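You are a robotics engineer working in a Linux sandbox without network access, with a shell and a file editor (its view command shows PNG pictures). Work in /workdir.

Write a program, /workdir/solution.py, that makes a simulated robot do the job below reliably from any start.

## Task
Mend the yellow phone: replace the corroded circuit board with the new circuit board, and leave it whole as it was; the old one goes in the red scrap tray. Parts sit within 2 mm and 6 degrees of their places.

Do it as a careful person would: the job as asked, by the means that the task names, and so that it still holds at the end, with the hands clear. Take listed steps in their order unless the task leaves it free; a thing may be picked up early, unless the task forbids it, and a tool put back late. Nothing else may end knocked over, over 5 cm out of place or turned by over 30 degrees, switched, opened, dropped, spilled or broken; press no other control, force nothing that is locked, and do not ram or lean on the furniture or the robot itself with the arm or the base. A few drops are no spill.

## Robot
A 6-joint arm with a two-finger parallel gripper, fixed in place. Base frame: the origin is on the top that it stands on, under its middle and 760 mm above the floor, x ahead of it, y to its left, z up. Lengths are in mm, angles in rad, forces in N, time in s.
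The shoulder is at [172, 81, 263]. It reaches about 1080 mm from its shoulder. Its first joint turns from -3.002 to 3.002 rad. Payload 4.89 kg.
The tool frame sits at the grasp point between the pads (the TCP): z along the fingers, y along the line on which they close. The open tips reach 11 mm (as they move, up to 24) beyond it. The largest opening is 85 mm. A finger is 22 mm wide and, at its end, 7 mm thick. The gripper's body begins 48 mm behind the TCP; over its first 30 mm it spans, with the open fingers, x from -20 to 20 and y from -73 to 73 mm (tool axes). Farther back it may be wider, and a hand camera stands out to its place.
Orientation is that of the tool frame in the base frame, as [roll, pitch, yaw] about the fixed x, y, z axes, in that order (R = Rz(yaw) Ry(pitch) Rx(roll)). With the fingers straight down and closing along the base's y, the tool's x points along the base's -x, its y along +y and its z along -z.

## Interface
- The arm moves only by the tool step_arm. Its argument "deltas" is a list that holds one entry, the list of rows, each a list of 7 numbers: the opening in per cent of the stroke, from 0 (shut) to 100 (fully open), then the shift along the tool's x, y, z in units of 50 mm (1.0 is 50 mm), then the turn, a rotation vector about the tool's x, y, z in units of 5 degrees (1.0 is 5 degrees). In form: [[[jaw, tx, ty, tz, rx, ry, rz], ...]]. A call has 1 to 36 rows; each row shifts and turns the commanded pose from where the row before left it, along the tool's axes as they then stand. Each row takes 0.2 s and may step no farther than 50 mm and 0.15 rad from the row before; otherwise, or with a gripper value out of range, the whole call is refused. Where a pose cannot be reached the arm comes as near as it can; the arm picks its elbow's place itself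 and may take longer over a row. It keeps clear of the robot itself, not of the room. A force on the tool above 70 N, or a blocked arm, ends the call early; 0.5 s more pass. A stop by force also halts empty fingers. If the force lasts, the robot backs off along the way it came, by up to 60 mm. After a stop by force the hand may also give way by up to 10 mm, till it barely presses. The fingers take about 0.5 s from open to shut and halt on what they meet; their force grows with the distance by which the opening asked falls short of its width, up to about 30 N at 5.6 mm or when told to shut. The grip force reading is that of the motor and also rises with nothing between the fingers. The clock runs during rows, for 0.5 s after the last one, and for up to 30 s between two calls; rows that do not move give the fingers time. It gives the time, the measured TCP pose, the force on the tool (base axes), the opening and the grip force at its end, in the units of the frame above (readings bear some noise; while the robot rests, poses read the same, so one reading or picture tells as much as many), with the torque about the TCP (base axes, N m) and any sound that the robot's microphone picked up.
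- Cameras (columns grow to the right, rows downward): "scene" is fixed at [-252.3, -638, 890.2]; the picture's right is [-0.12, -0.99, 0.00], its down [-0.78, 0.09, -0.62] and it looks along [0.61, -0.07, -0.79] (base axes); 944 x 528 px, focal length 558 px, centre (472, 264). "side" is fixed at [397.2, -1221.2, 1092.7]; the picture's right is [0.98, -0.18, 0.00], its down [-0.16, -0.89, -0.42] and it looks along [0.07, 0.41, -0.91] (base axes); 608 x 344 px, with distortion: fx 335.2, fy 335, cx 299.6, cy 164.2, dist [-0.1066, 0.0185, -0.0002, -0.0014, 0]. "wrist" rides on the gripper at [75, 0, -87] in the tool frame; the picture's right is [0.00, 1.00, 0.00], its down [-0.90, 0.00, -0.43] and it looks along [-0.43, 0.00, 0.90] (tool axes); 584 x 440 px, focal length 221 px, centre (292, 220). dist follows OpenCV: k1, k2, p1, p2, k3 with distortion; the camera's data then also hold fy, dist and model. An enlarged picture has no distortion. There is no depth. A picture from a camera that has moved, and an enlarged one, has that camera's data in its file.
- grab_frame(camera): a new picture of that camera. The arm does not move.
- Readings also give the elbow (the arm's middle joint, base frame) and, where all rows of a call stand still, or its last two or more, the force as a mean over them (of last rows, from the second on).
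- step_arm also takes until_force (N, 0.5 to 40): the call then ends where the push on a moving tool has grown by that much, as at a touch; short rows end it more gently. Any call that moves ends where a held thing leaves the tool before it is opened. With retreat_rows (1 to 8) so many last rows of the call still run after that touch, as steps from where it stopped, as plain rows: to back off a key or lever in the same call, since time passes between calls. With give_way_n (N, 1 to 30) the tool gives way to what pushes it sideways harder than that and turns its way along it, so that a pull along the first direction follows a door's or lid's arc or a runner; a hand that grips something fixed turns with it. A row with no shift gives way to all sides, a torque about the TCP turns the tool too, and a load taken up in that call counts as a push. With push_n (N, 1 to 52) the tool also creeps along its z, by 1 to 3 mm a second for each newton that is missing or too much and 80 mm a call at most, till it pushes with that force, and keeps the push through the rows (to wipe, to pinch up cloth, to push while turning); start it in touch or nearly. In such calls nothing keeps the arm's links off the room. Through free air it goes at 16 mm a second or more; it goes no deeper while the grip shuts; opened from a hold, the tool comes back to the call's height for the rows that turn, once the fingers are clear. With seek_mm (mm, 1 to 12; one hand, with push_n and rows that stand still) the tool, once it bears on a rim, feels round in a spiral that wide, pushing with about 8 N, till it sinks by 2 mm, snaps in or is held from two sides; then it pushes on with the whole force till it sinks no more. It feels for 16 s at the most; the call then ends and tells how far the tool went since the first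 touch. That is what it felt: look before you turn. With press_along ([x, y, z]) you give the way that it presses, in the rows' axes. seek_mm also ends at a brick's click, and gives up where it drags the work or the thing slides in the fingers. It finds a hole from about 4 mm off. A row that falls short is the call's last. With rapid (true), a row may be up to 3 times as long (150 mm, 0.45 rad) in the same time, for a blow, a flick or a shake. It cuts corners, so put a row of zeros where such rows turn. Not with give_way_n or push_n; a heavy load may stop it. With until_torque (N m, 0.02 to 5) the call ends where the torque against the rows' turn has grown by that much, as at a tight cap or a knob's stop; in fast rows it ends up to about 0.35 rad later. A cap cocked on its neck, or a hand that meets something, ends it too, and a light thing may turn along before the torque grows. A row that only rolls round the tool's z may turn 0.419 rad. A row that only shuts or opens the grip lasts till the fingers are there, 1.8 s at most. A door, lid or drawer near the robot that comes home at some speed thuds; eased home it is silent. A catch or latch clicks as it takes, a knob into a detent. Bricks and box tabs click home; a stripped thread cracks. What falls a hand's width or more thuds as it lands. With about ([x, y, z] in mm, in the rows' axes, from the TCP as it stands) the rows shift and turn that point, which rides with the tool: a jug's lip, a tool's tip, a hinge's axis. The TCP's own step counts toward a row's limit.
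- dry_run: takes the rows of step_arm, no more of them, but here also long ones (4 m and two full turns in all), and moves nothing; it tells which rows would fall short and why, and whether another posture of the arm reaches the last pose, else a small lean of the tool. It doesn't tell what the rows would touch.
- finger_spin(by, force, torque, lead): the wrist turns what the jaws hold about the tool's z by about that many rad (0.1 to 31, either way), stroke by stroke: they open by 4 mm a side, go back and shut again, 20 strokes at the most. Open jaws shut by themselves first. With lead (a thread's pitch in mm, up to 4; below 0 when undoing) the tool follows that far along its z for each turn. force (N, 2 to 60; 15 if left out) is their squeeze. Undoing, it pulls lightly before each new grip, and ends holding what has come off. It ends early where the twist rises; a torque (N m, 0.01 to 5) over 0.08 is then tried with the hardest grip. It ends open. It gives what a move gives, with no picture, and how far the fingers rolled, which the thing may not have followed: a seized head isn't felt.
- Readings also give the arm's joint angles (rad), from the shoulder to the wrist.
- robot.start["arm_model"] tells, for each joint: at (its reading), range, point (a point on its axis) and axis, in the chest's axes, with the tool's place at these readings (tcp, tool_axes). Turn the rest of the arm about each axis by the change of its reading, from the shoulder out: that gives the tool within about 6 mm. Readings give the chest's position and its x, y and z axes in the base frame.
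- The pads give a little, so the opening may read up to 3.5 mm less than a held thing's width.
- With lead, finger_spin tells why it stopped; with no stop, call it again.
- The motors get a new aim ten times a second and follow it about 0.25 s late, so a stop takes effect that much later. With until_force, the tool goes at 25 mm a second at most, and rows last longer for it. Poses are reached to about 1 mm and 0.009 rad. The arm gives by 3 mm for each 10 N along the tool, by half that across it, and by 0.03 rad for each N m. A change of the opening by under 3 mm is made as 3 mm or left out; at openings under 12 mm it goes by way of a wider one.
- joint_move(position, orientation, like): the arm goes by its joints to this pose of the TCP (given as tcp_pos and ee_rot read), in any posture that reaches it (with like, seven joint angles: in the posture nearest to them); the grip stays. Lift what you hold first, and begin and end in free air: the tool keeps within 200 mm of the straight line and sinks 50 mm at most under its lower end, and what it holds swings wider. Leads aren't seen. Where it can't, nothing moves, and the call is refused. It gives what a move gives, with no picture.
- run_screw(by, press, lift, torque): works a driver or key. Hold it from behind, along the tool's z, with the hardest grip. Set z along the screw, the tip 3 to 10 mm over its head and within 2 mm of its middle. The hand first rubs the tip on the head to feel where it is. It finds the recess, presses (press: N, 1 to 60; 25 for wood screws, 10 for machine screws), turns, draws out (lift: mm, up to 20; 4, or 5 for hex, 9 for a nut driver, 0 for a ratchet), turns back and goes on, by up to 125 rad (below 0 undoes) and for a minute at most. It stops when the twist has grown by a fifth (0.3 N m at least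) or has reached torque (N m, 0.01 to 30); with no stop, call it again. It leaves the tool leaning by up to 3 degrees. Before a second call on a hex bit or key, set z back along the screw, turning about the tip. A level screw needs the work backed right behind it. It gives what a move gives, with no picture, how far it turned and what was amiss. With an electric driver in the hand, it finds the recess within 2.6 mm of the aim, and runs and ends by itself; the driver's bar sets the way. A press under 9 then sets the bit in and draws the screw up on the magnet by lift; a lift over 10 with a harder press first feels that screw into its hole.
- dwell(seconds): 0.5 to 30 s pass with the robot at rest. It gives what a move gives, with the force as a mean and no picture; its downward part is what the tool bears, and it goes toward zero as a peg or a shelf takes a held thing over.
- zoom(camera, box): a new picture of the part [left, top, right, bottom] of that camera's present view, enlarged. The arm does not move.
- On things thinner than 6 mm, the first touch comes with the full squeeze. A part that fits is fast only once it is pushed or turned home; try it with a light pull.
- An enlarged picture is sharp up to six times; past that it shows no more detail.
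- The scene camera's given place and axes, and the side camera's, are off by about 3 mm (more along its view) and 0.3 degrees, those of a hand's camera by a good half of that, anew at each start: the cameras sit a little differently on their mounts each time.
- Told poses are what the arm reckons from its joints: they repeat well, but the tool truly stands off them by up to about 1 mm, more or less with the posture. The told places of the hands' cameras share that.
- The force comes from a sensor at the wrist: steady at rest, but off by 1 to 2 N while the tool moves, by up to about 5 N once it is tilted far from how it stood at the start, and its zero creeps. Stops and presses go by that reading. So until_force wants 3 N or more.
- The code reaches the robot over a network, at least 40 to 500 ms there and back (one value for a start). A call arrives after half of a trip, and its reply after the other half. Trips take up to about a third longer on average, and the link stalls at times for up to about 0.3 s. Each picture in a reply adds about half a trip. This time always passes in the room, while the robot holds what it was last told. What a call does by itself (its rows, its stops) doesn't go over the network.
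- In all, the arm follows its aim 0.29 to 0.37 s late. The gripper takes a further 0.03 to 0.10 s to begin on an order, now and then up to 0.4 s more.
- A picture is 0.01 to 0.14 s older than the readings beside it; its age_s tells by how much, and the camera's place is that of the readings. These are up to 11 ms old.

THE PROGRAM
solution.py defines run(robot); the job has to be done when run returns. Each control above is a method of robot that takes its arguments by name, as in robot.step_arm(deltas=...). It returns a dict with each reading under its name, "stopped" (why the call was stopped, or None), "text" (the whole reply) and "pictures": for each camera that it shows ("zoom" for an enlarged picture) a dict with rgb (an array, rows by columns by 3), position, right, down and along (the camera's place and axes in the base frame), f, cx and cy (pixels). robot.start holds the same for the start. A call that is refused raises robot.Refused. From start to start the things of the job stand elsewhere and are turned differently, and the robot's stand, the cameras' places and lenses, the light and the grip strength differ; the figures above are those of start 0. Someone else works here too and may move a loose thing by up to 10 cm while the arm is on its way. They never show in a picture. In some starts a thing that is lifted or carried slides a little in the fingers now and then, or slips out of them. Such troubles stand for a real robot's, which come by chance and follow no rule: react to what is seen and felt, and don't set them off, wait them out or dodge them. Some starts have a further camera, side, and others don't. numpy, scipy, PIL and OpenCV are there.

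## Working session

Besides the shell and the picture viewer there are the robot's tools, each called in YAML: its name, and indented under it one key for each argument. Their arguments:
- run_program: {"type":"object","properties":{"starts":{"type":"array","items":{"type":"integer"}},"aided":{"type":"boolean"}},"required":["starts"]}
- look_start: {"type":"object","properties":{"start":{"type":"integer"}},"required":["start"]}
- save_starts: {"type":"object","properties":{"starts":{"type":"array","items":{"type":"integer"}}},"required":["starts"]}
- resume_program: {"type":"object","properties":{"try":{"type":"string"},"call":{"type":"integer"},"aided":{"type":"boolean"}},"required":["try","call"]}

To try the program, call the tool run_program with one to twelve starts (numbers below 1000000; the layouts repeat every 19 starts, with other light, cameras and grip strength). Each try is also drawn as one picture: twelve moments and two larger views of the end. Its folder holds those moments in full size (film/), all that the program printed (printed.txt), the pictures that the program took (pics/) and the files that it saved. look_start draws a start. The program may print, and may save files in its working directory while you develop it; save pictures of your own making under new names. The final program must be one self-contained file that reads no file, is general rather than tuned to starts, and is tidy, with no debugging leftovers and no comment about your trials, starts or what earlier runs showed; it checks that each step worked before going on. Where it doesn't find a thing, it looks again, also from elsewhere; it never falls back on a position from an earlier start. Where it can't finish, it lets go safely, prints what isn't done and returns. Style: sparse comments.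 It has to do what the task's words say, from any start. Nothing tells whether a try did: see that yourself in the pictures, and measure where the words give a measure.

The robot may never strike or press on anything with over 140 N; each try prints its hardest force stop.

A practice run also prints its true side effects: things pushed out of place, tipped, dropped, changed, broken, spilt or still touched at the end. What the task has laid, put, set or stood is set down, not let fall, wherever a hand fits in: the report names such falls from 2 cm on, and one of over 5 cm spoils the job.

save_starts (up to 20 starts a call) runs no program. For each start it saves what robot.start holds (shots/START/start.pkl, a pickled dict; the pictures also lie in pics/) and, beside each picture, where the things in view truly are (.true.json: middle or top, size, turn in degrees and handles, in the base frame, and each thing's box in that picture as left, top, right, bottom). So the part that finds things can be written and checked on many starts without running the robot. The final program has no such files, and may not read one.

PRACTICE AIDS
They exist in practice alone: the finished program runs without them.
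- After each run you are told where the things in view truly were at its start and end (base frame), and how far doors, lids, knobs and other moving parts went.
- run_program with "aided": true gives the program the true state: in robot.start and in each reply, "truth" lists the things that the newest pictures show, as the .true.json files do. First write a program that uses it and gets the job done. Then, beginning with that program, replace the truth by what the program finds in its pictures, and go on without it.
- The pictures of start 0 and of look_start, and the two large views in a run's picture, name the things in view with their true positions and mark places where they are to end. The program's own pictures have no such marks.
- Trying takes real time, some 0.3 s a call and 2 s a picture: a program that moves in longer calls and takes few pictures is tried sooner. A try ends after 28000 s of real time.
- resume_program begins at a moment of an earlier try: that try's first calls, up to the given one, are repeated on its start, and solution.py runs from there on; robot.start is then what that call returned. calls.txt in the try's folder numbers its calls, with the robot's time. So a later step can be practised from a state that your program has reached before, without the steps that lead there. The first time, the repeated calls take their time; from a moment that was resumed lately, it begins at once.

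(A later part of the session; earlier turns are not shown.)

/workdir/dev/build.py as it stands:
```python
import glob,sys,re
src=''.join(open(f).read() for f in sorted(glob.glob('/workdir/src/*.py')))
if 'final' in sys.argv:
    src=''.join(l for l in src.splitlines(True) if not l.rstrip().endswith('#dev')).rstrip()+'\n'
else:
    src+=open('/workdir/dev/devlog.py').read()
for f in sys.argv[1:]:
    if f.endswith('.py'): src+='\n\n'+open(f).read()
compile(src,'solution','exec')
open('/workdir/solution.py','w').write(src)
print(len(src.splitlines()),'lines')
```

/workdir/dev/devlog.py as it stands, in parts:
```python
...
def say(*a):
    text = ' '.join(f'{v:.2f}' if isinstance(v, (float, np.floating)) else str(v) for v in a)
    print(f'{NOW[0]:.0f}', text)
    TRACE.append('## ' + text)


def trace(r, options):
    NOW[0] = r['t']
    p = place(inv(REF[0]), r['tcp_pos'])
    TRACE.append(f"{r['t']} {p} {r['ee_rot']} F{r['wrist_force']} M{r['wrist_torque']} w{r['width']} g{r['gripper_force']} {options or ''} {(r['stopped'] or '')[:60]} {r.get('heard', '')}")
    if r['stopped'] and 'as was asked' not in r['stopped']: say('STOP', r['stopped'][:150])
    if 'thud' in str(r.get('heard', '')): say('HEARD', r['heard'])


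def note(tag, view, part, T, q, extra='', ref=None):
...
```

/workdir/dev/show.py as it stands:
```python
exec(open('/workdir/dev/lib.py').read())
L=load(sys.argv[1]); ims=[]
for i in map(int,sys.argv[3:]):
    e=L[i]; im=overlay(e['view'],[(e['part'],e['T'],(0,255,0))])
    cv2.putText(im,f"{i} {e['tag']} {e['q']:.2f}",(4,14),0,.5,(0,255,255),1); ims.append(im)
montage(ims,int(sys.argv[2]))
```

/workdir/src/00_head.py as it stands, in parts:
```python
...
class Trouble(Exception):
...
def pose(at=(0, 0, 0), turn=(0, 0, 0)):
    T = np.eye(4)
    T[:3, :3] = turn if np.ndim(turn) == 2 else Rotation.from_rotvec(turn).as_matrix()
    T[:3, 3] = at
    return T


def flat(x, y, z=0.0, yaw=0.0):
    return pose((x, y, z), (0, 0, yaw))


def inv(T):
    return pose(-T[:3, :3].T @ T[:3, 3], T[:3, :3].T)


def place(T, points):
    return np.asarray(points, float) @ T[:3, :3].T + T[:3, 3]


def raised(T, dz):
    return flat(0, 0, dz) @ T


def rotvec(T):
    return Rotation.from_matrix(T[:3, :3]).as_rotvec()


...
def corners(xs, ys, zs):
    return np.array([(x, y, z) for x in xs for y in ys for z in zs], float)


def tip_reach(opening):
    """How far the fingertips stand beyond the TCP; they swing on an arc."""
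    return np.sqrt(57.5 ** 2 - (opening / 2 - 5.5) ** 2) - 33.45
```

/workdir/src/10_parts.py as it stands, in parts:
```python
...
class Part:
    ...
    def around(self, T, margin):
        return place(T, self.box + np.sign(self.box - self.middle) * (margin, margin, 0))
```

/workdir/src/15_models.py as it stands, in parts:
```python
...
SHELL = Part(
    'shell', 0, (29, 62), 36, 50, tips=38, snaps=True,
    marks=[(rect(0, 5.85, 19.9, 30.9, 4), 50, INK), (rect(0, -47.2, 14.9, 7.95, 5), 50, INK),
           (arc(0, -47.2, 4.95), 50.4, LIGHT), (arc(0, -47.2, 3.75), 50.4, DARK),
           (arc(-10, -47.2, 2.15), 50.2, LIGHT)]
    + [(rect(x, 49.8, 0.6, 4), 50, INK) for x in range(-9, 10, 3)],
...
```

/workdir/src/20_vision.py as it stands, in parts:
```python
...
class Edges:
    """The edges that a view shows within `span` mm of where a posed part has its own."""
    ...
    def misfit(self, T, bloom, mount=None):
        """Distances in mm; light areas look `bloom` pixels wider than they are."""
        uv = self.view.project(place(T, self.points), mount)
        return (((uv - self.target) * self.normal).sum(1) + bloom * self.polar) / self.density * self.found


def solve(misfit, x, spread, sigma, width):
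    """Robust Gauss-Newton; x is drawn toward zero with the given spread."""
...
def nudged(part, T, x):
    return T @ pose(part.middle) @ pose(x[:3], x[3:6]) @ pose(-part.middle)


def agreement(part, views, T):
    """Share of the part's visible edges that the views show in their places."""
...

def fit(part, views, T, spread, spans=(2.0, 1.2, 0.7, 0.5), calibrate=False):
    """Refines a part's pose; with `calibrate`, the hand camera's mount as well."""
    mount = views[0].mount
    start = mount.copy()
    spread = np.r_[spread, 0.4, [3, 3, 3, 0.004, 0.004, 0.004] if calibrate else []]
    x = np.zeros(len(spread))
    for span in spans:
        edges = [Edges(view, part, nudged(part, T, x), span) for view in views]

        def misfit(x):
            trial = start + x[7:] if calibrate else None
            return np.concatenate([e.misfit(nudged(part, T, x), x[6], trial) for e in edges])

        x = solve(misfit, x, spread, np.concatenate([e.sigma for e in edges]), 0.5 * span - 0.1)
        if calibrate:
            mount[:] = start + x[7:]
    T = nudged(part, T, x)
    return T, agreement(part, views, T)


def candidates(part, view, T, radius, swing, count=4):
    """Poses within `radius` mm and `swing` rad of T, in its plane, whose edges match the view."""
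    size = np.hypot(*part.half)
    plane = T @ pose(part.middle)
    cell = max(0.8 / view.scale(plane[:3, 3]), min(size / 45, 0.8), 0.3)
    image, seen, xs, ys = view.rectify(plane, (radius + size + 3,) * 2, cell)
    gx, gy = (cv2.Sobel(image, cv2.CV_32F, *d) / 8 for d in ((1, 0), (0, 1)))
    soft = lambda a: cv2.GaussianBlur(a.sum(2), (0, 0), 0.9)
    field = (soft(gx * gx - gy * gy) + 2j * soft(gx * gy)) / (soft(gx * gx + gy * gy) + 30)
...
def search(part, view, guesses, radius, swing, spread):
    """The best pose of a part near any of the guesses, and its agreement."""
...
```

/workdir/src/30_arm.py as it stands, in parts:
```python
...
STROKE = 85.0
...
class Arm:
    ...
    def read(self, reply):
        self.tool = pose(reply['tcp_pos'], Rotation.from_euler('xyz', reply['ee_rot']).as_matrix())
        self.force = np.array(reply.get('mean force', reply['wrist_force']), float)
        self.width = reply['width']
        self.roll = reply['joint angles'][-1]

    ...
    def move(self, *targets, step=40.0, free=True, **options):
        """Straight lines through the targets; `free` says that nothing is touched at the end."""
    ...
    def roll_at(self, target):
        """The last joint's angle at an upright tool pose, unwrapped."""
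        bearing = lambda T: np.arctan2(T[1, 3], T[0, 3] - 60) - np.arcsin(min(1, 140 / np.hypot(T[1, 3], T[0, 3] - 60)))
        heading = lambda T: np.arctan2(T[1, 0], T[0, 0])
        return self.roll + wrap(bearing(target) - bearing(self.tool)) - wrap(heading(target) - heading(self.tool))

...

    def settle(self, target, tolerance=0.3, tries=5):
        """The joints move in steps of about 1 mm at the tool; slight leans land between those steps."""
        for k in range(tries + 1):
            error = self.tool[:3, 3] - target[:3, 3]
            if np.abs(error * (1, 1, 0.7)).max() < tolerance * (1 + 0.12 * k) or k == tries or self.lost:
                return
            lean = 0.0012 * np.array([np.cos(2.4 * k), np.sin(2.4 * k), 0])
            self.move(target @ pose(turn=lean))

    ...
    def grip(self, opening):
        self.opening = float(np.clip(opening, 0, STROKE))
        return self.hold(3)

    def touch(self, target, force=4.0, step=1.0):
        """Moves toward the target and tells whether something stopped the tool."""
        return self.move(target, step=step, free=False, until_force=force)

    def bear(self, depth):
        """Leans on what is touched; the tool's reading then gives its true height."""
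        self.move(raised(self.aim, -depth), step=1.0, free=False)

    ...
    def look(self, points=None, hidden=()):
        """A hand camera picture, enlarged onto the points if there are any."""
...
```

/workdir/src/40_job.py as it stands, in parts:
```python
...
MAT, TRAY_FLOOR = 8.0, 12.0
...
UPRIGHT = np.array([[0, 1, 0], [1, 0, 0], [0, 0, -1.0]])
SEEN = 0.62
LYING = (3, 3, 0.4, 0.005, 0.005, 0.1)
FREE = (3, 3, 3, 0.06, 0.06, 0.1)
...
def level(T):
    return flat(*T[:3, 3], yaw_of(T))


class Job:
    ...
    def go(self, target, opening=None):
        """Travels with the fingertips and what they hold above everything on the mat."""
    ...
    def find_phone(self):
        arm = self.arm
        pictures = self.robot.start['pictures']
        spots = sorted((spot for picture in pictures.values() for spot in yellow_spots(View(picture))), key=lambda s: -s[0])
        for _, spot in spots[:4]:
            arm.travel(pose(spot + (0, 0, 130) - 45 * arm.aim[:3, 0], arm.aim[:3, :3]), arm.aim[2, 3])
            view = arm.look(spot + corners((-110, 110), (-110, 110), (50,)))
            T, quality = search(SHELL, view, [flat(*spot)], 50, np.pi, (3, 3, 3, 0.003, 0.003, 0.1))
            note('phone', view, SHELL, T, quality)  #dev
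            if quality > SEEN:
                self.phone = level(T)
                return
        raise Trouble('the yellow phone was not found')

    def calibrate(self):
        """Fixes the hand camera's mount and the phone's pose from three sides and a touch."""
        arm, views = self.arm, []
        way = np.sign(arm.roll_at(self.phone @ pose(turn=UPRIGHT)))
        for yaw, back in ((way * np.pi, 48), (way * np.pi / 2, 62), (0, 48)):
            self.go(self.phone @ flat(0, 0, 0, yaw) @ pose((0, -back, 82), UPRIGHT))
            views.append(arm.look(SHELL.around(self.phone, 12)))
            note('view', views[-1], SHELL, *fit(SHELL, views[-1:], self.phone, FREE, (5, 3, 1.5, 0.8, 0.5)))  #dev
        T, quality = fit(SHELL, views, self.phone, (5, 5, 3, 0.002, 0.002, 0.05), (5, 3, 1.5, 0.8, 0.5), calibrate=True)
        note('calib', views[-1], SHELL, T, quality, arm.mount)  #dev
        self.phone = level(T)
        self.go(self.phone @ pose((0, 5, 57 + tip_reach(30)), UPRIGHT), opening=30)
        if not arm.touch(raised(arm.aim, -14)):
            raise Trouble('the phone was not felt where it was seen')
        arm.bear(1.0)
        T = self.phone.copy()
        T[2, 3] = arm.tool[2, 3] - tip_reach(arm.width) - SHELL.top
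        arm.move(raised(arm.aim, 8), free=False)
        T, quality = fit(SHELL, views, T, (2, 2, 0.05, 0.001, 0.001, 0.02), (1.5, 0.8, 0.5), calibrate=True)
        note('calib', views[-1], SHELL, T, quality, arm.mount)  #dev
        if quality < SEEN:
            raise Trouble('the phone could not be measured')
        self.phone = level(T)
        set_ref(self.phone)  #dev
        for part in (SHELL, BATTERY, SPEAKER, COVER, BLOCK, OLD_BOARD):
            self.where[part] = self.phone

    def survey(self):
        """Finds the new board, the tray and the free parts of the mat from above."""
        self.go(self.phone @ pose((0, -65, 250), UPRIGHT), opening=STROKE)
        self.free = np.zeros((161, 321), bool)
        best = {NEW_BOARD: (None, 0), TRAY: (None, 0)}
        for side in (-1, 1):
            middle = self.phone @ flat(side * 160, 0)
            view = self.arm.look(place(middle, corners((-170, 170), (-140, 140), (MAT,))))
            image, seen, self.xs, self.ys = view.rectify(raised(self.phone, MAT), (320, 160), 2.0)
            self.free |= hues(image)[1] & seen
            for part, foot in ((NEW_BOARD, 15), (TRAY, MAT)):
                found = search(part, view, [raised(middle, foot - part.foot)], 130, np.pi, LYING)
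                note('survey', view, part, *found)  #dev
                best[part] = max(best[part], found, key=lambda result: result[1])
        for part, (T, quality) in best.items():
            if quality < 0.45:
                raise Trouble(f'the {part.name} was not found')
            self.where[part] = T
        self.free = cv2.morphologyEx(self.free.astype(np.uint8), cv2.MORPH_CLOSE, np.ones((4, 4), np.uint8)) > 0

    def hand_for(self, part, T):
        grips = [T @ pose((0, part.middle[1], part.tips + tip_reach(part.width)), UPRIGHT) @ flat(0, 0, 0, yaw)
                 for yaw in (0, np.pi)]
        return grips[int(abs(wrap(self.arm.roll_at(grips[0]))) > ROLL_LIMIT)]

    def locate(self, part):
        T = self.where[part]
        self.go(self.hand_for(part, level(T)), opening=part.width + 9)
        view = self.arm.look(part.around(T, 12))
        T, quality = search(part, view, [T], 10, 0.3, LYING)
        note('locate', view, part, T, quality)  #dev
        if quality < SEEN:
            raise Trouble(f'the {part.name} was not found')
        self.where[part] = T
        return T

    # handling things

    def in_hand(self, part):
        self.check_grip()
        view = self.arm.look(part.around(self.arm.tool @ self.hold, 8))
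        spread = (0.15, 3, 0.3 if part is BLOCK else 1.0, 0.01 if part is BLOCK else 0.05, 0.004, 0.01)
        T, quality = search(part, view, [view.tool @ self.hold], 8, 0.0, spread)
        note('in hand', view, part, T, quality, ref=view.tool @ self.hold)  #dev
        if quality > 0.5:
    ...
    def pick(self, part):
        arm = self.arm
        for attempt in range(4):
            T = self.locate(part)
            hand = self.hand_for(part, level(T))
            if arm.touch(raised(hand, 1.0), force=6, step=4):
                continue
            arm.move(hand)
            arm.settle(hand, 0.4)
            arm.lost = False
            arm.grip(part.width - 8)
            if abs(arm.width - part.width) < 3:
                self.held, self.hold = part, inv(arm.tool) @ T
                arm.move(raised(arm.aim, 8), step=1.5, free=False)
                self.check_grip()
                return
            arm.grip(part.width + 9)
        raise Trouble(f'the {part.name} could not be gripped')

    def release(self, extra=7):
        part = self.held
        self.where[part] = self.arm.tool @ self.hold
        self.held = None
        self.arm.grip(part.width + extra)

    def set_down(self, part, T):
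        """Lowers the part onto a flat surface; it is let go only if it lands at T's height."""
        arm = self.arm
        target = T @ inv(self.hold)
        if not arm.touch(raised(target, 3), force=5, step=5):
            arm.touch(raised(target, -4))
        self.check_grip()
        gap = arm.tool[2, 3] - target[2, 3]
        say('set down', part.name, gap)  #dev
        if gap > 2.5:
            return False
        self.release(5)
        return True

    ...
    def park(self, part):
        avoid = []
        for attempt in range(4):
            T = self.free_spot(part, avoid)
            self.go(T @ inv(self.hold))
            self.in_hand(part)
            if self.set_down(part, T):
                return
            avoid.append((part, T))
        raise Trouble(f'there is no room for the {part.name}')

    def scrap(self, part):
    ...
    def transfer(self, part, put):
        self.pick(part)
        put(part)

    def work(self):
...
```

View /tmp/m.png

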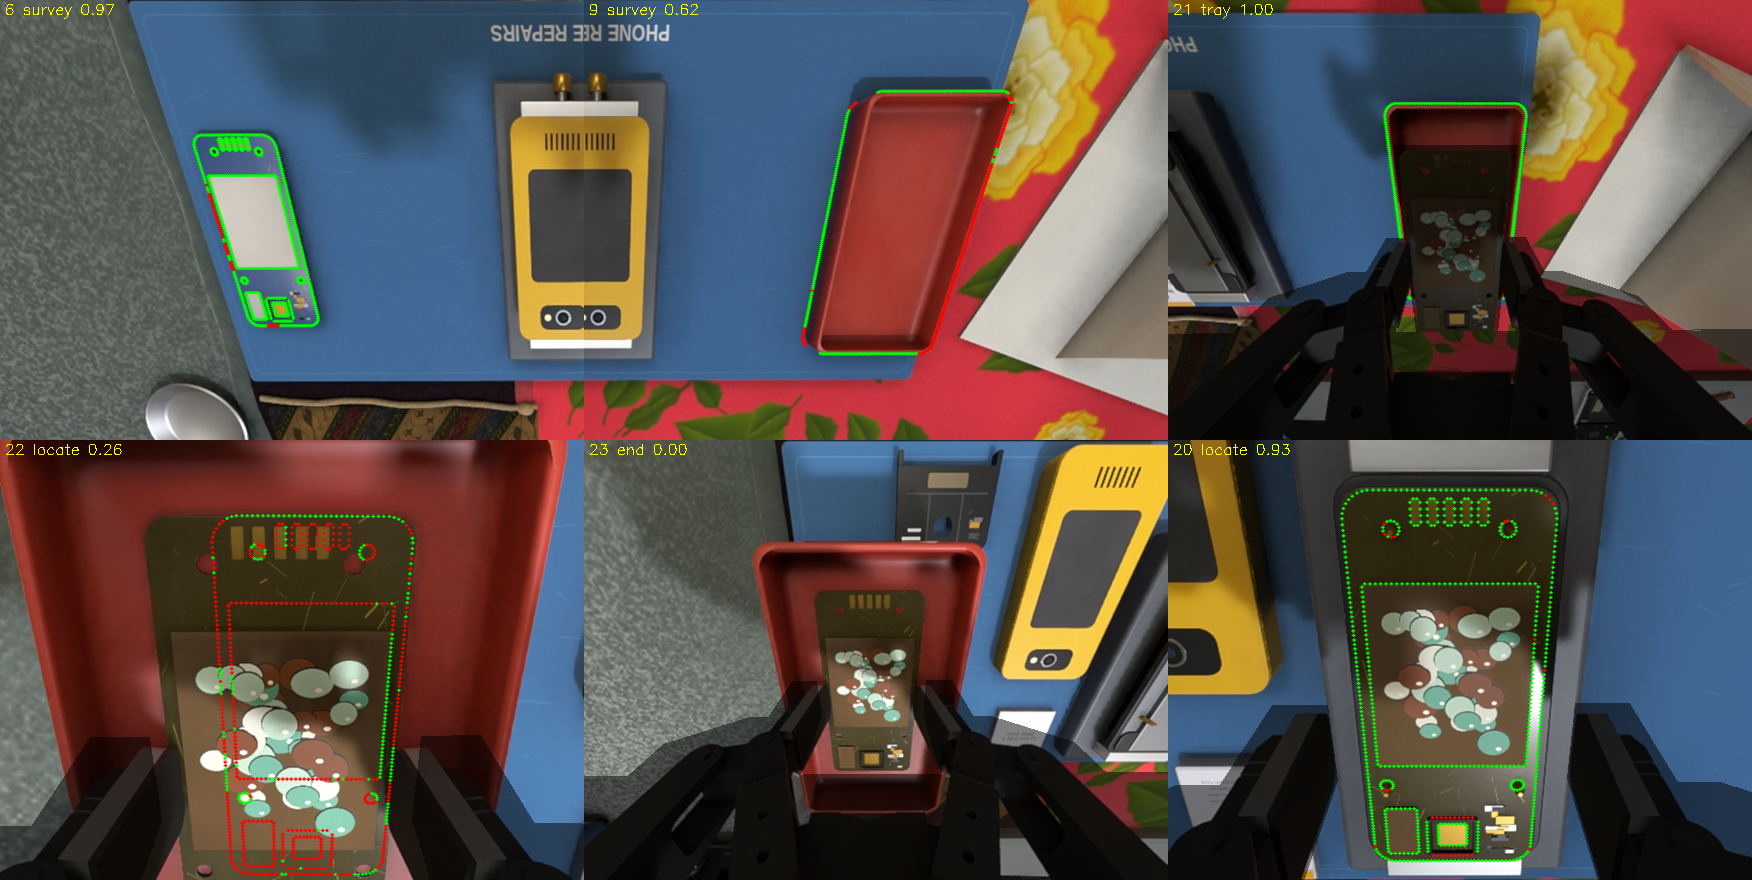

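```bash
cd /workdir; python - <<'E'
s=open('src/20_vision.py').read()
old=s[s.index("def fit(part"):s.index("def candidates")]
new='''def fit(part, views, T, spread, spans=(2.0, 1.2, 0.7, 0.5)):
    """Refines a part's pose; returns it and its agreement."""
    spread = np.r_[spread, 0.4]
    x = np.zeros(7)
    for span in spans:
        edges = [Edges(view, part, nudged(part, T, x), span) for view in views]
        x = solve(lambda x: np.concatenate([e.misfit(nudged(part, T, x), x[6]) for e in edges]),
                  x, spread, np.concatenate([e.sigma for e in edges]), 0.5 * span - 0.1)
    T = nudged(part, T, x)
    return T, agreement(part, views, T)


def reconcile(part, sightings, T):
    """The camera mount and part pose that explain several (view, apparent pose) pairs; T's height is known."""
    edges = [Edges(view, part, seen, 0.6) for view, seen in sightings]
    spread = np.array([5, 5, 0.03, 0.002, 0.002, 0.05, 0.4, 3, 3, 3, 0.004, 0.004, 0.004])
    x = np.zeros(13)
    for width in (10, 1, 0.2):
        x = solve(lambda x: np.concatenate([e.misfit(nudged(part, T, x), x[6], x[7:]) for e in edges]),
                  x, spread, np.concatenate([e.sigma for e in edges]), width)
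    return x[7:], nudged(part, T, x)


'''
s=s.replace(old,new)
open('src/20_vision.py','w').write(s)

s=open('src/40_job.py').read()
old=s[s.index("        arm, views = self.arm, []"):s.index("        self.phone = level(T)\n        set_ref")]
new='''        arm, sightings = self.arm, []
        way = np.sign(arm.roll_at(self.phone @ pose(turn=UPRIGHT)))
        for yaw, back in ((way * np.pi, 48), (way * np.pi / 2, 62), (0, 48)):
            self.go(self.phone @ flat(0, 0, 0, yaw) @ pose((0, -back, 82), UPRIGHT))
            view = arm.look(SHELL.around(self.phone, 14))
            T, quality = search(SHELL, view, [self.phone], 15, 0.05, (3, 3, 3, 0.006, 0.006, 0.1))
            note('view', view, SHELL, T, quality)  #dev
            if quality > SEEN:
                sightings.append((view, T))
        self.go(self.phone @ pose((0, 5, 58 + tip_reach(30)), UPRIGHT), opening=30)
        if len(sightings) < 2 or not arm.touch(raised(arm.aim, -18), step=1.5):
            raise Trouble('the phone was not felt where it was seen')
        arm.bear(1.2)
        T = self.phone.copy()
        T[2, 3] = arm.tool[2, 3] - tip_reach(arm.width) - SHELL.top
        arm.move(raised(arm.aim, 8), free=False)
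        arm.mount[:], T = reconcile(SHELL, sightings, T)
        say('calib', T[:3, 3], np.degrees(rotvec(T)), arm.mount * (1, 1, 1, 1e3, 1e3, 1e3), [round(agreement(SHELL, [v], T), 2) for v, _ in sightings])  #dev
'''
s=s.replace(old,new)
s=s.replace("            if quality < 0.45:\n                raise Trouble(f'the {part.name} was not found')\n            self.where[part] = T\n        self.free","            if quality < 0.35:\n                raise Trouble(f'the {part.name} was not found')\n            self.where[part] = T\n        self.free")
s=s.replace("""        self.release(5)
        return True""","""        self.release(4)
        return True""")
s=s.replace("""            if self.set_down(part, T):
                return
        raise Trouble('the corroded""","""            if self.set_down(part, T):
                self.arm.move(raised(self.arm.aim, 8), free=False)
                self.arm.grip(part.width - 10)
                return
        raise Trouble('the corroded""")
old=s[s.index("    def locate(self"):s.index("    # handling things")]
new='''    def hunt(self, part):
        """Looks for a part that is not where it was, from above and from several sides."""
        middle = inv(self.phone) @ flat(*place(self.where[part], part.middle))
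        centre = self.phone @ flat(*middle[:2, 3])
        for yaw in (0, np.pi / 2):
            self.go(centre @ flat(0, 0, 0, yaw) @ pose((0, -20, 170), UPRIGHT), opening=STROKE)
            view = self.arm.look(place(centre, corners((-150, 150), (-150, 150), (MAT,))))
            guesses = [centre @ flat(0, -part.middle[1], z - part.foot) for z in (MAT, 18, 30, 42)]
            T, quality = search(part, view, guesses, 120, np.pi, (3, 3, 6, 0.2, 0.2, 0.1))
            note('hunt', view, part, T, quality)  #dev
            if quality > SEEN:
                self.where[part] = T
                return
        raise Trouble(f'the {part.name} was not found')

    def locate(self, part):
        for attempt in range(3):
            T = self.where[part]
            self.go(self.hand_for(part, level(T)), opening=part.width + 9)
            view = self.arm.look(part.around(T, 12))
            T, quality = search(part, view, [T], 10, 0.3, LYING if attempt == 0 else FREE)
            note('locate', view, part, T, quality)  #dev
            if quality > SEEN:
                self.where[part] = T
                return T
            self.hunt(part)
        raise Trouble(f'the {part.name} was not found')

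'''
s=s.replace(old,new)
s=s.replace("""        self.pick(part)
        put(part)
""","""        for attempt in range(4):
            try:
                self.pick(part)
                return put(part)
            except Slip:
                say('SLIP', part.name)  #dev
                self.where[part] = self.arm.tool @ self.hold
                self.held = None
                self.hunt(part)
        raise Trouble(f'the {part.name} kept slipping')
""")
s=s.replace("""            arm.move(hand)
            arm.settle(hand, 0.4)
""","""            arm.move(hand)
            arm.settle(hand, (1.5, 1.5, 0.5))
""")
open('src/40_job.py','w').write(s)
s=open('src/30_arm.py').read()
s=s.replace("def settle(self, target, tolerance=0.3, tries=5):","def settle(self, target, tolerance=(0.4, 0.4, 2), tries=4):")
s=s.replace("if np.abs(error * (1, 1, 0.7)).max() < tolerance * (1 + 0.12 * k) or","if np.abs(error / tolerance).max() < 1 + 0.15 * k or")
open('src/30_arm.py','w').write(s)
s=open('dev/devlog.py').read()
s=s.replace("""{r.get('heard', '')}")""","""{r.get('heard', '')} |J{r['joint angles']}")""")
open('dev/devlog.py','w').write(s)
E
python dev/build.py
```

```text
899 lines
```

run_program:
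  starts: [3]

```text
start 3: the program ran to its end; ended at 204 s after 152 calls; force stops 0; side effects: none; picture: runs/009_start3/film.png
truly, at the start (base frame, mm): new circuit board middle [357.0, -385.0, 17.0], turned 135.0 degrees; phone shell middle [502.0, -530.0, 43.0], turned 135.0 degrees; red scrap tray top [643.0, -672.0, 12.0], turned 135.0 degrees
truly, at the end (base frame, mm): new circuit board middle [502.0, -530.0, 40.0], turned 135.0 degrees; camera block middle [592.0, -481.0, 11.0], turned 134.0 degrees; battery pack middle [397.0, -523.0, 11.0], turned 135.0 degrees; camera cover middle [453.0, -344.0, 12.0], turned 135.0 degrees; loudspeaker middle [333.0, -482.0, 12.0], turned 135.0 degrees; phone shell middle [480.0, -429.0, 15.0], turned 135.0 degrees; corroded circuit board middle [644.0, -672.0, 14.0], turned 135.0 degrees; red scrap tray top [644.0, -672.0, 12.0], turned 135.0 degrees; phone holder middle [502.0, -530.0, 26.0], turned 135.0 degrees; blue repair mat middle [509.0, -523.0, 8.0], turned 135.0 degrees; scrap tray middle [644.0, -672.0, 19.0], turned 135.0 degrees; screw dish middle [184.0, -417.0, 7.0], turned 135.0 degrees
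truly, parts that move: wallet flap turns from 178 (shut) to 0 (open) degrees: 0 at the start, 0 to 0 on the way, 0 at the end; tweezer leg turns from 0 (shut) to 3 (open) degrees: -0 at the start, -0 to -0 on the way, -0 at the end
-530.94    0.11] [  0.11  -0.08 -45.16] [1.95 0.6  3.9  1.38 1.06 2.76] [np.float64(1.0), np.float64(1.0), np.float64(1.0)]
23 [4] survey new board [-204.88   -0.17   15.43] r[-0.  -0.3  0.1] 0.96 
23 [5] survey scrap tray [-190.04  -38.82   29.99] r[0.  0.  0.8] 0.15 
23 [6] survey new board [269.95  -0.91  16.73] r[ -0.1   0.  162.6] 0.24 
23 [7] survey scrap tray [199.85  -0.35  30.37] r[-0.1 -0.1  0. ] 0.61 
29 [8] locate shell [-0.23  0.05 49.93] r[-0.  -0.1  0. ] 1.00 
35 spot shell -88.00 56.00 0.00
37 [9] in hand shell [-0.21 -0.17 -0.04] r[-0.2 -0.1  0. ] 1.00 
41 set down shell 0.79
46 [10] locate battery [-0.    8.57 47.46] r[-0.1 -0.1 -0.1] 0.97 
52 spot battery -80.00 -70.00 0.00
54 [11] in hand battery [ 0.   -0.05  0.05] r[0.3 0.  0.1] 0.98 
59 set down battery 0.11
63 [12] locate loudspeaker [-0.27 45.5  47.65] r[ 0.1  0.  -0. ] 1.00 
72 spot loudspeaker -154.00 -86.00 0.00
75 [13] in hand loudspeaker [ 0.25  0.13 -0.33] r[ 0.  -0.  -0.1] 1.00 
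80 set down loudspeaker -0.07
84 [14] locate camera cover [ -0.01 -37.26  47.61] r[-0.  -0.2  0.2] 1.00 
90 spot camera cover -168.00 96.00 0.00
93 [15] in hand camera cover [ 0.36 -0.23 -0.29] r[-0.1 -0.2 -0. ] 0.99 
97 set down camera cover -0.28
102 [16] locate camera block [ -0.08 -47.42  45.12] r[ 0.1 -0.  -1.1] 1.00 
108 spot camera block 0.00 110.00 0.00
110 [17] in hand camera block [-0.25 -0.09 -0.01] r[ 0.1  0.  -0. ] 1.00 
115 set down camera block 0.11
119 [18] locate corroded board [-0.19 -0.51 40.11] r[ 0.1 -0.2  0.1] 0.92 
128 [19] tray scrap tray [199.39   0.56  29.46] r[-0.2 -0.1 -0.1] 1.00 
134 set down corroded board 1.14
142 [20] locate new board [-204.84   -0.96   16.26] r[-0.1 -0.2  0. ] 0.96 
156 [21] in hand new board [ 0.61 -0.1   0.83] r[ 0.3 -0.6 -0.1] 0.86 
160 touch new board [ 0.01 -0.25  0.29] [0.  0.2 0.5] poppoppop
161 bear new board [ 0.01 -0.25  0.19] [-0.2  0.3  2.6] 
165 [22] placed new board [-0.23 -0.34  0.07] r[ 0.2 -0.2 -0.2] 0.93 
168 [23] locate camera block [  9.01 113.47  12.98] r[ 0.   0.  -5.1] 0.43 
170 [24] hunt camera block [ 21.08 117.04  39.8 ] r[-3.  -0.5  0.7] 0.88 
172 [25] locate camera block [ 23.56 125.63  37.47] r[-1.7 -0.1 15.6] 0.77 
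180 [26] locate camera block [ 20.42 127.46  37.35] r[-1.7 -0.2  7.9] 0.75 
188 [27] locate camera block [ 21.7  128.09  37.3 ] r[-1.7 -0.2  7.4] 0.74 
196 [28] locate camera block [ 22.22 127.85  37.26] r[-1.6 -0.2  6.1] 0.74 
Not done: Trouble('the camera block could not be gripped')
202 [29] end None  0.00
```

```bash
cd /workdir; python dev/show.py 009 3 17 21 22 23 24 25; grep -n "" runs/009_start3/trace.txt | sed -n '/locate new board/,/hunt camera/p' | cut -c1-230
```

```text
114:## [20] locate new board [-204.84   -0.96   16.26] r[-0.1 -0.2  0. ] 0.96 
115:144.9 [-204.44   -1.05   35.39] [-3.138, 0.002, 0.784] F[-0.2, 0.1, -0.1] M[-0.03, -0.04, 0.01] w59.7 g0.1 {'until_force': 6}   |J[-1.192, 0.508, 0.0, 2.204, 2.709, 1.574, 1.168]
116:146.0 [-204.44   -1.19   34.39] [-3.138, 0.002, 0.784] F[0.1, -0.1, -0.1] M[0.01, 0.01, 0.01] w59.7 g0.0    |J[-1.192, 0.511, 0.0, 2.204, 2.712, 1.574, 1.168]
117:147.1 [-204.44   -1.19   34.39] [-3.138, 0.002, 0.784] F[-0.3, -0.2, 0.1] M[0.03, -0.05, 0.01] w59.7 g0.0    |J[-1.192, 0.511, 0.0, 2.204, 2.712, 1.574, 1.168]
118:148.2 [-204.44   -1.19   34.39] [-3.138, 0.002, 0.784] F[-0.1, -0.1, 0.2] M[0.02, -0.02, 0.01] w59.7 g0.1    |J[-1.192, 0.511, 0.0, 2.204, 2.712, 1.574, 1.168]
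119:149.2 [-204.51   -1.26   34.39] [3.136, -0.002, 0.773] F[0.0, 0.0, 0.2] M[0.0, -0.01, 0.0] w59.7 g0.0    |J[-1.196, 0.51, 0.0, 2.21, 2.723, 1.567, 1.173]
120:150.8 [-204.51   -1.26   34.49] [3.14, -0.002, 0.775] F[-0.3, 0.7, 3.1] M[0.03, 0.04, 0.01] w51.2 g31.9    |J[-1.196, 0.51, 0.0, 2.208, 2.719, 1.567, 1.173]
121:152.6 [-204.8    -0.7    42.09] [3.138, -0.002, 0.775] F[-0.2, 0.2, -0.6] M[-0.04, -0.03, 0.01] w51.2 g31.7    |J[-1.194, 0.49, 0.0, 2.21, 2.702, 1.567, 1.173]
122:153.5 [-205.01   -0.77   72.89] [3.138, -0.003, 0.773] F[0.0, 0.2, -0.4] M[-0.03, 0.0, 0.0] w51.2 g31.6    |J[-1.194, 0.41, 0.0, 2.201, 2.613, 1.567, 1.173]
123:155.6 [ 0.62  0.24 72.09] [-3.14, -0.002, 0.773] F[-0.1, 0.3, -0.3] M[-0.06, -0.01, 0.01] w51.2 g31.8    |J[-1.072, 0.742, 0.0, 1.56, 2.302, 1.569, 1.297]
124:## [21] in hand new board [ 0.61 -0.1   0.83] r[ 0.3 -0.6 -0.1] 0.86 
125:156.9 [-0.09 -0.61 64.79] [-3.128, -0.005, 0.773] F[0.1, 0.1, -0.1] M[-0.02, 0.03, 0.0] w51.2 g32.5    |J[-1.072, 0.756, 0.0, 1.553, 2.295, 1.571, 1.295]
126:159.9 [ 0.26 -0.39 57.89] [-3.124, 0.002, 0.775] F[0.0, 0.2, 0.5] M[0.03, 0.01, 0.02] w51.2 g31.8 {'until_force': 4.0} stopped in row 12: the force on the tool changed by as much   |J[-1.07, 0.768, 0.0, 1.552, 2.306, 1.578, 1.
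127:## touch new board [ 0.01 -0.25  0.29] [0.  0.2 0.5] poppoppop
128:160.9 [ 0.26 -0.39 57.79] [-3.124, 0.002, 0.775] F[-0.2, 0.3, 2.6] M[0.07, -0.02, 0.03] w51.2 g31.7    |J[-1.07, 0.768, 0.0, 1.552, 2.304, 1.578, 1.297]
129:## bear new board [ 0.01 -0.25  0.19] [-0.2  0.3  2.6] 
130:161.8 [ 0.19 -0.46 57.89] [-3.124, 0.002, 0.775] F[-0.2, 0.0, 0.6] M[0.03, -0.04, 0.01] w51.2 g31.4    |J[-1.07, 0.768, 0.0, 1.552, 2.306, 1.578, 1.297]
131:163.3 [ 0.26 -0.39 57.89] [-3.126, 0.002, 0.775] F[0.0, 0.0, -0.2] M[0.0, 0.0, 0.02] w58.0 g0.0    |J[-1.07, 0.768, 0.0, 1.552, 2.306, 1.578, 1.297]
132:164.2 [-0.02 -0.25 70.49] [-3.126, 0.002, 0.775] F[-0.1, 0.3, -0.3] M[-0.04, -0.01, 0.0] w58.0 g0.0    |J[-1.07, 0.749, 0.0, 1.55, 2.283, 1.578, 1.297]
133:165.3 [-0.09 -0.32 70.39] [-3.124, 0.002, 0.775] F[-0.1, 0.4, -0.2] M[-0.07, -0.01, 0.01] w58.0 g0.0    |J[-1.07, 0.749, 0.0, 1.55, 2.283, 1.578, 1.297]
134:## [22] placed new board [-0.23 -0.34  0.07] r[ 0.2 -0.2 -0.2] 0.93 
135:166.4 [-0.09 -0.32 75.79] [-3.126, 0.002, 0.775] F[-0.3, 0.3, 0.1] M[-0.04, -0.04, 0.02] w58.0 g0.1    |J[-1.07, 0.74, 0.0, 1.548, 2.272, 1.578, 1.297]
136:168.0 [ -0.05 110.06  75.39] [-3.141, 0.0, 0.782] F[-0.1, -0.1, 0.0] M[0.01, 0.0, 0.02] w20.7 g0.0    |J[-0.911, 0.733, 0.0, 1.566, 2.299, 1.573, 1.447]
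137:## [23] locate camera block [  9.01 113.47  12.98] r[ 0.   0.  -5.1] 0.43 
138:169.7 [ -0.98  90.11 168.99] [3.138, 0.0, 0.782] F[-0.1, 0.1, -0.2] M[0.0, -0.02, 0.0] w85.2 g0.0    |J[-0.942, 0.597, 0.0, 1.518, 2.121, 1.569, 1.417]
139:## [24] hunt camera block [ 21.08 117.04  39.8 ] r[-3.  -0.5  0.7] 0.88 
```

View /tmp/m.png

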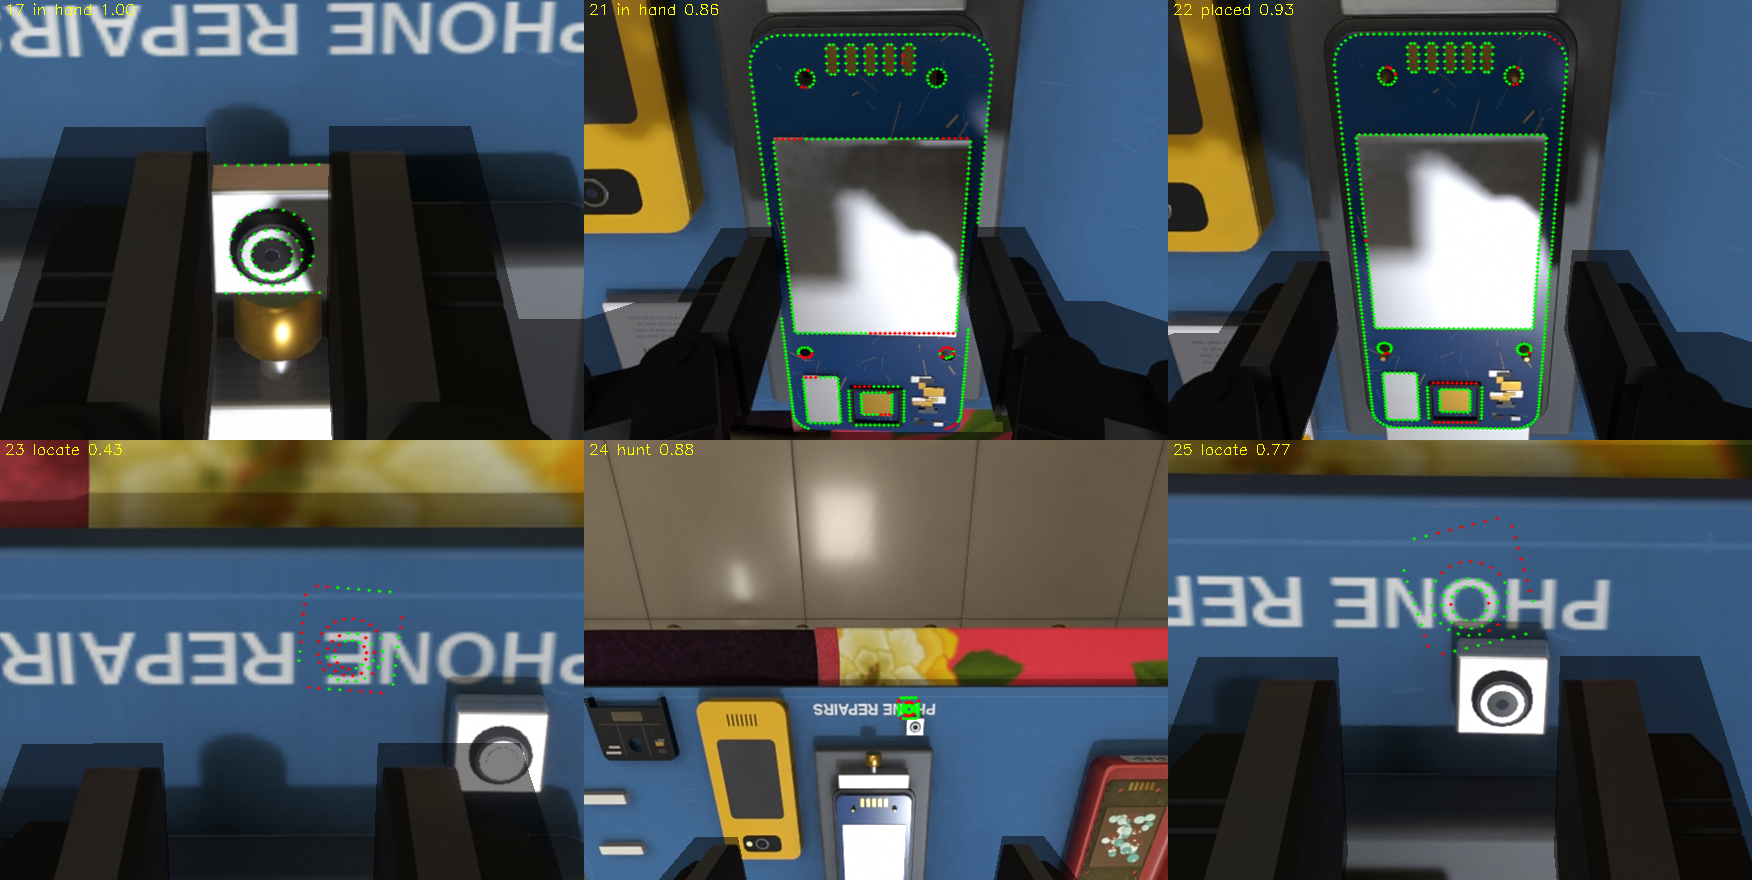

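```bash
cd /workdir; cut -c1-170 runs/005_start1/printed.txt | head -64; sed -n '/^def run/,$p' runs/005_start1/solution.py
```

```text
> 3.3 cmd [630. -20. 150.] at [630.0, -20.2, 150.1] [-3.138, -0.003, 1.569] F [0.5, -0.1, 0.5] w 85.2 0.1 None {}
> 5.1 cmd [520. -20.  70.] at [519.7, -19.7, 70.2] [-3.142, 0.0, 1.571] F [0.3, -0.3, 0.6] w 85.2 0.1 None {}
> 6.3 cmd [520.2 -20.   70. ] at [519.2, -20.0, 70.5] [-3.14, 0.0, 1.571] F [0.0, -0.1, 0.8] w 85.2 0.1 None {}
> 7.5 cmd [520.4 -20.   70. ] at [520.0, -19.5, 70.3] [-3.14, 0.0, 1.571] F [0.5, 0.3, 0.5] w 85.2 0.0 None {}
> 8.7 cmd [520.6 -20.   70. ] at [519.9, -19.5, 70.3] [-3.14, 0.0, 1.571] F [0.2, 0.2, 0.4] w 85.2 0.0 None {}
> 9.9 cmd [520.8 -20.   70. ] at [519.9, -19.5, 70.3] [-3.14, 0.0, 1.571] F [0.4, 0.5, 0.2] w 85.2 0.1 None {}
> 11.1 cmd [521. -20.  70.] at [520.6, -20.5, 70.3] [-3.14, 0.0, 1.571] F [1.6, 0.2, 0.8] w 85.2 0.1 None {}
> 12.4 cmd [521.2 -20.   70. ] at [520.6, -20.5, 70.3] [-3.14, 0.0, 1.571] F [1.4, 0.3, 1.0] w 85.2 0.0 None {}
> 13.7 cmd [521. -20.  70.] at [520.6, -20.5, 70.3] [-3.14, 0.0, 1.571] F [1.2, 0.5, 0.8] w 85.2 0.0 None {}
> 14.9 cmd [520.8 -20.   70. ] at [520.6, -20.5, 70.3] [-3.14, 0.0, 1.571] F [1.0, 0.5, 0.7] w 85.2 0.1 None {}
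> 16.3 cmd [520.6 -20.   70. ] at [520.6, -20.5, 70.3] [-3.14, 0.0, 1.571] F [1.5, 0.3, 0.6] w 85.2 0.1 None {}
> 17.6 cmd [520.4 -20.   70. ] at [520.1, -19.4, 70.2] [-3.14, 0.0, 1.571] F [1.7, 0.3, 0.9] w 85.2 0.1 None {}
> 18.8 cmd [520.2 -20.   70. ] at [520.1, -19.4, 70.2] [-3.14, 0.0, 1.571] F [1.1, 0.2, 1.1] w 85.2 0.1 None {}
> 20.0 cmd [520. -20.  70.] at [518.9, -20.0, 70.1] [-3.14, 0.0, 1.571] F [1.4, -0.5, 0.5] w 85.2 0.1 None {}
> 21.2 cmd [520.  -19.8  70. ] at [519.0, -19.9, 70.1] [-3.14, 0.0, 1.571] F [1.5, -0.1, 0.7] w 85.2 0.1 None {}
> 22.5 cmd [520.  -19.6  70. ] at [519.0, -19.9, 70.1] [-3.14, 0.0, 1.571] F [1.4, -0.7, 0.3] w 85.2 0.1 None {}
> 23.7 cmd [520.  -19.4  70. ] at [519.0, -20.0, 70.1] [-3.14, 0.0, 1.571] F [1.1, -0.3, 0.3] w 85.2 0.1 None {}
> 24.9 cmd [520.  -19.2  70. ] at [520.1, -19.4, 70.2] [-3.14, 0.0, 1.571] F [1.3, -0.7, 0.3] w 85.2 0.1 None {}
> 26.1 cmd [520. -19.  70.] at [519.6, -18.5, 70.1] [-3.14, 0.0, 1.571] F [1.7, -0.4, 0.7] w 85.2 0.2 None {}
> 27.4 cmd [520.  -18.8  70. ] at [519.6, -18.5, 70.1] [-3.14, 0.0, 1.571] F [1.0, -0.2, 0.8] w 85.2 0.0 None {}
> 28.6 cmd [520. -19.  70.] at [519.6, -18.5, 70.1] [-3.14, 0.0, 1.571] F [1.3, -0.1, 0.8] w 85.2 0.1 None {}
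> 29.8 cmd [520.  -19.2  70. ] at [519.6, -18.5, 70.1] [-3.14, 0.0, 1.571] F [1.3, -0.5, 0.8] w 85.2 0.1 None {}
> 31.0 cmd [520.  -19.4  70. ] at [520.1, -19.3, 69.9] [-3.14, 0.0, 1.571] F [1.3, -0.6, 0.5] w 85.2 0.2 None {}
> 32.2 cmd [520.  -19.6  70. ] at [520.0, -19.3, 69.9] [-3.14, 0.0, 1.571] F [0.7, -0.8, 0.5] w 85.2 0.0 None {}
> 33.5 cmd [520.  -19.8  70. ] at [519.3, -20.1, 69.8] [-3.14, 0.0, 1.571] F [0.4, -0.4, 0.1] w 85.2 0.0 None {}
> 34.7 cmd [520. -20.  70.] at [519.3, -20.1, 69.8] [-3.14, 0.0, 1.571] F [0.8, -0.3, 0.4] w 85.2 0.0 None {}
> 35.9 cmd [520.  -20.   70.2] at [519.3, -20.1, 69.8] [-3.14, 0.0, 1.571] F [0.8, -0.3, 0.3] w 85.2 0.2 None {}
> 37.2 cmd [520.  -20.   70.4] at [519.3, -20.1, 69.8] [-3.14, 0.0, 1.571] F [0.8, -0.3, 0.1] w 85.2 0.1 None {}
> 38.4 cmd [520.  -20.   70.6] at [519.1, -19.9, 71.1] [-3.14, 0.0, 1.571] F [0.5, -0.6, 0.3] w 85.2 0.0 None {}
> 39.7 cmd [520.  -20.   70.8] at [519.1, -19.9, 71.1] [-3.14, 0.0, 1.571] F [0.7, -0.6, 0.0] w 85.2 0.1 None {}
> 40.9 cmd [520. -20.  71.] at [519.1, -19.9, 71.1] [-3.14, 0.0, 1.571] F [0.7, -0.3, 0.3] w 85.2 0.0 None {}
> 42.1 cmd [520.  -20.   71.2] at [519.1, -19.9, 71.1] [-3.14, 0.0, 1.571] F [0.9, -0.7, 0.4] w 85.2 0.1 None {}
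> 43.6 cmd [520. -20.  71.] at [519.1, -19.9, 71.1] [-3.14, 0.0, 1.571] F [0.8, -0.4, 0.5] w 85.2 0.1 None {}
> 44.8 cmd [520.  -20.   70.8] at [519.1, -19.9, 71.1] [-3.14, 0.0, 1.571] F [0.9, -0.6, 0.1] w 85.2 0.1 None {}
> 46.0 cmd [520.  -20.   70.6] at [519.1, -19.9, 71.1] [-3.14, 0.0, 1.571] F [0.9, -0.4, 0.0] w 85.2 0.1 None {}
> 47.2 cmd [520.  -20.   70.4] at [519.1, -19.9, 71.1] [-3.14, 0.0, 1.571] F [0.7, -0.7, 0.0] w 85.2 0.0 None {}
> 48.4 cmd [520.  -20.   70.2] at [519.1, -20.0, 70.0] [-3.14, 0.0, 1.571] F [0.5, -0.7, -0.1] w 85.2 0.1 None {}
> 49.7 cmd [520. -20.  70.] at [519.1, -20.0, 70.0] [-3.14, 0.0, 1.571] F [0.5, -0.5, -0.2] w 85.2 0.0 None {}
[519.1, -20.0, 70.0] [-3.14, 0.0, 1.571] [0.48, -0.61, -0.04]
[519.1, -20.0, 70.0] [-3.14, 0.0, 1.571] [0.52, -0.59, -0.01]
[519.1, -20.0, 70.0] [-3.14, 0.0, 1.571] [0.54, -0.59, -0.03]
> 55.2 cmd [520. -20.  23.] at [519.5, -19.8, 23.3] [-3.14, 0.0, 1.571] F [-0.1, -0.5, 0.9] w 85.2 0.0 None {}
> 56.6 cmd [520. -20.  23.] at [519.5, -19.9, 23.4] [-3.14, 0.0, 1.571] F [0.0, -0.5, 0.8] w 85.2 0.2 None {'mean force': [-0.16, -0.19, 1.01]}
> 59.6 cmd [520. -20.  15.] at [519.7, -20.0, 18.5] [-3.14, 0.0, 1.571] F [-0.3, -0.2, 1.5] w 85.2 0.1 stopped in row 11: the force on the tool changed by as much as was 
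['t: 59.6'] stopped in row 11: the force on the tool changed by as much as was asked; the commanded pose now lies on the row's line, as far along as the tool got
   W 85.2 [519.7, -20.0, 18.5] [-0.4, -0.6, 1.4] reach 10.5 11.014202253363628
> 62.2 cmd [519.7 -20.   17.5] at [519.7, -20.0, 18.5] [-3.14, 0.0, 1.571] F [-0.5, -0.4, 3.3] w 85.2 0.4 None {}
> 63.6 cmd [519.7 -20.   16.5] at [519.8, -20.0, 18.4] [-3.14, 0.0, 1.571] F [-1.0, 0.0, 6.4] w 85.7 1.0 None {}
> 64.8 cmd [519.7 -20.   24.5] at [519.7, -20.0, 24.7] [-3.14, 0.0, 1.571] F [0.2, 0.1, 0.4] w 85.2 0.1 None {}
> 66.9 cmd [520.  -20.   28.4] at [519.4, -19.8, 28.4] [-3.14, 0.0, 1.571] F [1.4, 0.2, 0.2] w 70.1 0.0 None {}
> 68.4 cmd [520.  -20.   28.4] at [519.4, -19.7, 28.4] [-3.14, 0.0, 1.571] F [1.5, 0.1, 0.3] w 70.1 0.0 None {'mean force': [1.17, -0.01, 0.26]}
> 71.4 cmd [520.  -20.   20.4] at [519.4, -19.8, 24.1] [-3.14, 0.0, 1.571] F [0.4, -0.4, 1.7] w 70.1 0.2 stopped in row 11: the force on the tool changed by as much as wa
['t: 71.4'] stopped in row 11: the force on the tool changed by as much as was asked; the commanded pose now lies on the row's line, as far along as the tool got
   W 70.1 [519.4, -19.8, 24.1] [0.3, 0.0, 1.7] reach 16.1 16.355850717012267
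> 74.0 cmd [519.4 -19.8  23.1] at [519.4, -19.8, 24.0] [-3.14, 0.0, 1.571] F [0.0, 0.1, 3.8] w 70.3 0.0 None {}
> 75.2 cmd [519.4 -19.8  22.1] at [519.5, -19.8, 23.9] [-3.14, 0.0, 1.571] F [0.3, 0.6, 5.9] w 70.3 0.9 None {}
> 76.6 cmd [519.4 -19.8  30.1] at [519.7, -19.9, 29.9] [-3.14, 0.0, 1.571] F [-0.1, -0.9, 0.2] w 70.1 0.0 None {}
> 78.6 cmd [520.  -20.   31.5] at [520.1, -21.0, 31.0] [-3.14, 0.0, 1.571] F [-0.3, -1.8, -0.3] w 58.1 0.1 None {}
> 80.0 cmd [520.  -20.   31.5] at [520.1, -20.9, 30.9] [-3.14, 0.0, 1.571] F [-0.1, -1.4, -0.3] w 58.1 0.0 None {'mean force': [-0.38, -1.72, 0.05]}
> 83.0 cmd [520.  -20.   23.5] at [520.1, -20.5, 27.1] [-3.14, 0.0, 1.571] F [0.2, -0.1, 0.8] w 58.1 0.1 stopped in row 10: the force on the tool changed by as much as wa
['t: 83.0'] stopped in row 10: the force on the tool changed by as much as was asked; the commanded pose now lies on the row's line, as far along as the tool got
   W 58.1 [520.1, -20.5, 27.1] [0.1, -0.5, 0.8] reach 19.1 19.478567053607705
> 85.8 cmd [520.1 -20.5  26.1] at [520.1, -20.5, 27.0] [-3.14, 0.0, 1.571] F [-0.3, 0.1, 2.7] w 58.1 0.4 None {}
> 87.0 cmd [520.1 -20.5  25.1] at [520.2, -20.5, 26.9] [-3.14, 0.0, 1.571] F [-0.8, 0.5, 5.8] w 58.3 0.9 None {}
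def run(robot):
    a=Arm(robot)
    a.go([630,-20,150],down(np.pi/2))
    a.go([520,-20,70])
    for ax in range(3):
        for s in (1,1,1,1,1,1,-1,-1,-1,-1,-1,-1):
            a.go(a.p+np.eye(3)[ax]*.2*s)
    for k in range(3):
        r=robot.dwell(seconds=0.5); print(r['tcp_pos'],r['ee_rot'],r['mean force'] if 'mean force' in r else r['wrist_force'])
    for w in (85,70,58,51,45,25,12,0):
        a.jaw=w/.85
        a.go([520,-20,8+reach(w)+4]); a.call([[a.jaw,0,0,0,0,0,0]]*2)
        a.go([520,-20,8+reach(w)-4],step=.7,until_force=5)
        print(a.r['text'].split('\n')[0:1], a.r['text'].split('\n')[-1])
        r=robot.dwell(seconds=0.5); print('   W',r['width'],r['tcp_pos'],r['wrist_force'],'reach',r['tcp_pos'][2]-8,reach(w))
        a.p=np.array(r['tcp_pos'])
        a.go(a.p+[0,0,-1]);a.go(a.p+[0,0,-1]);a.go(a.p+[0,0,8])
```

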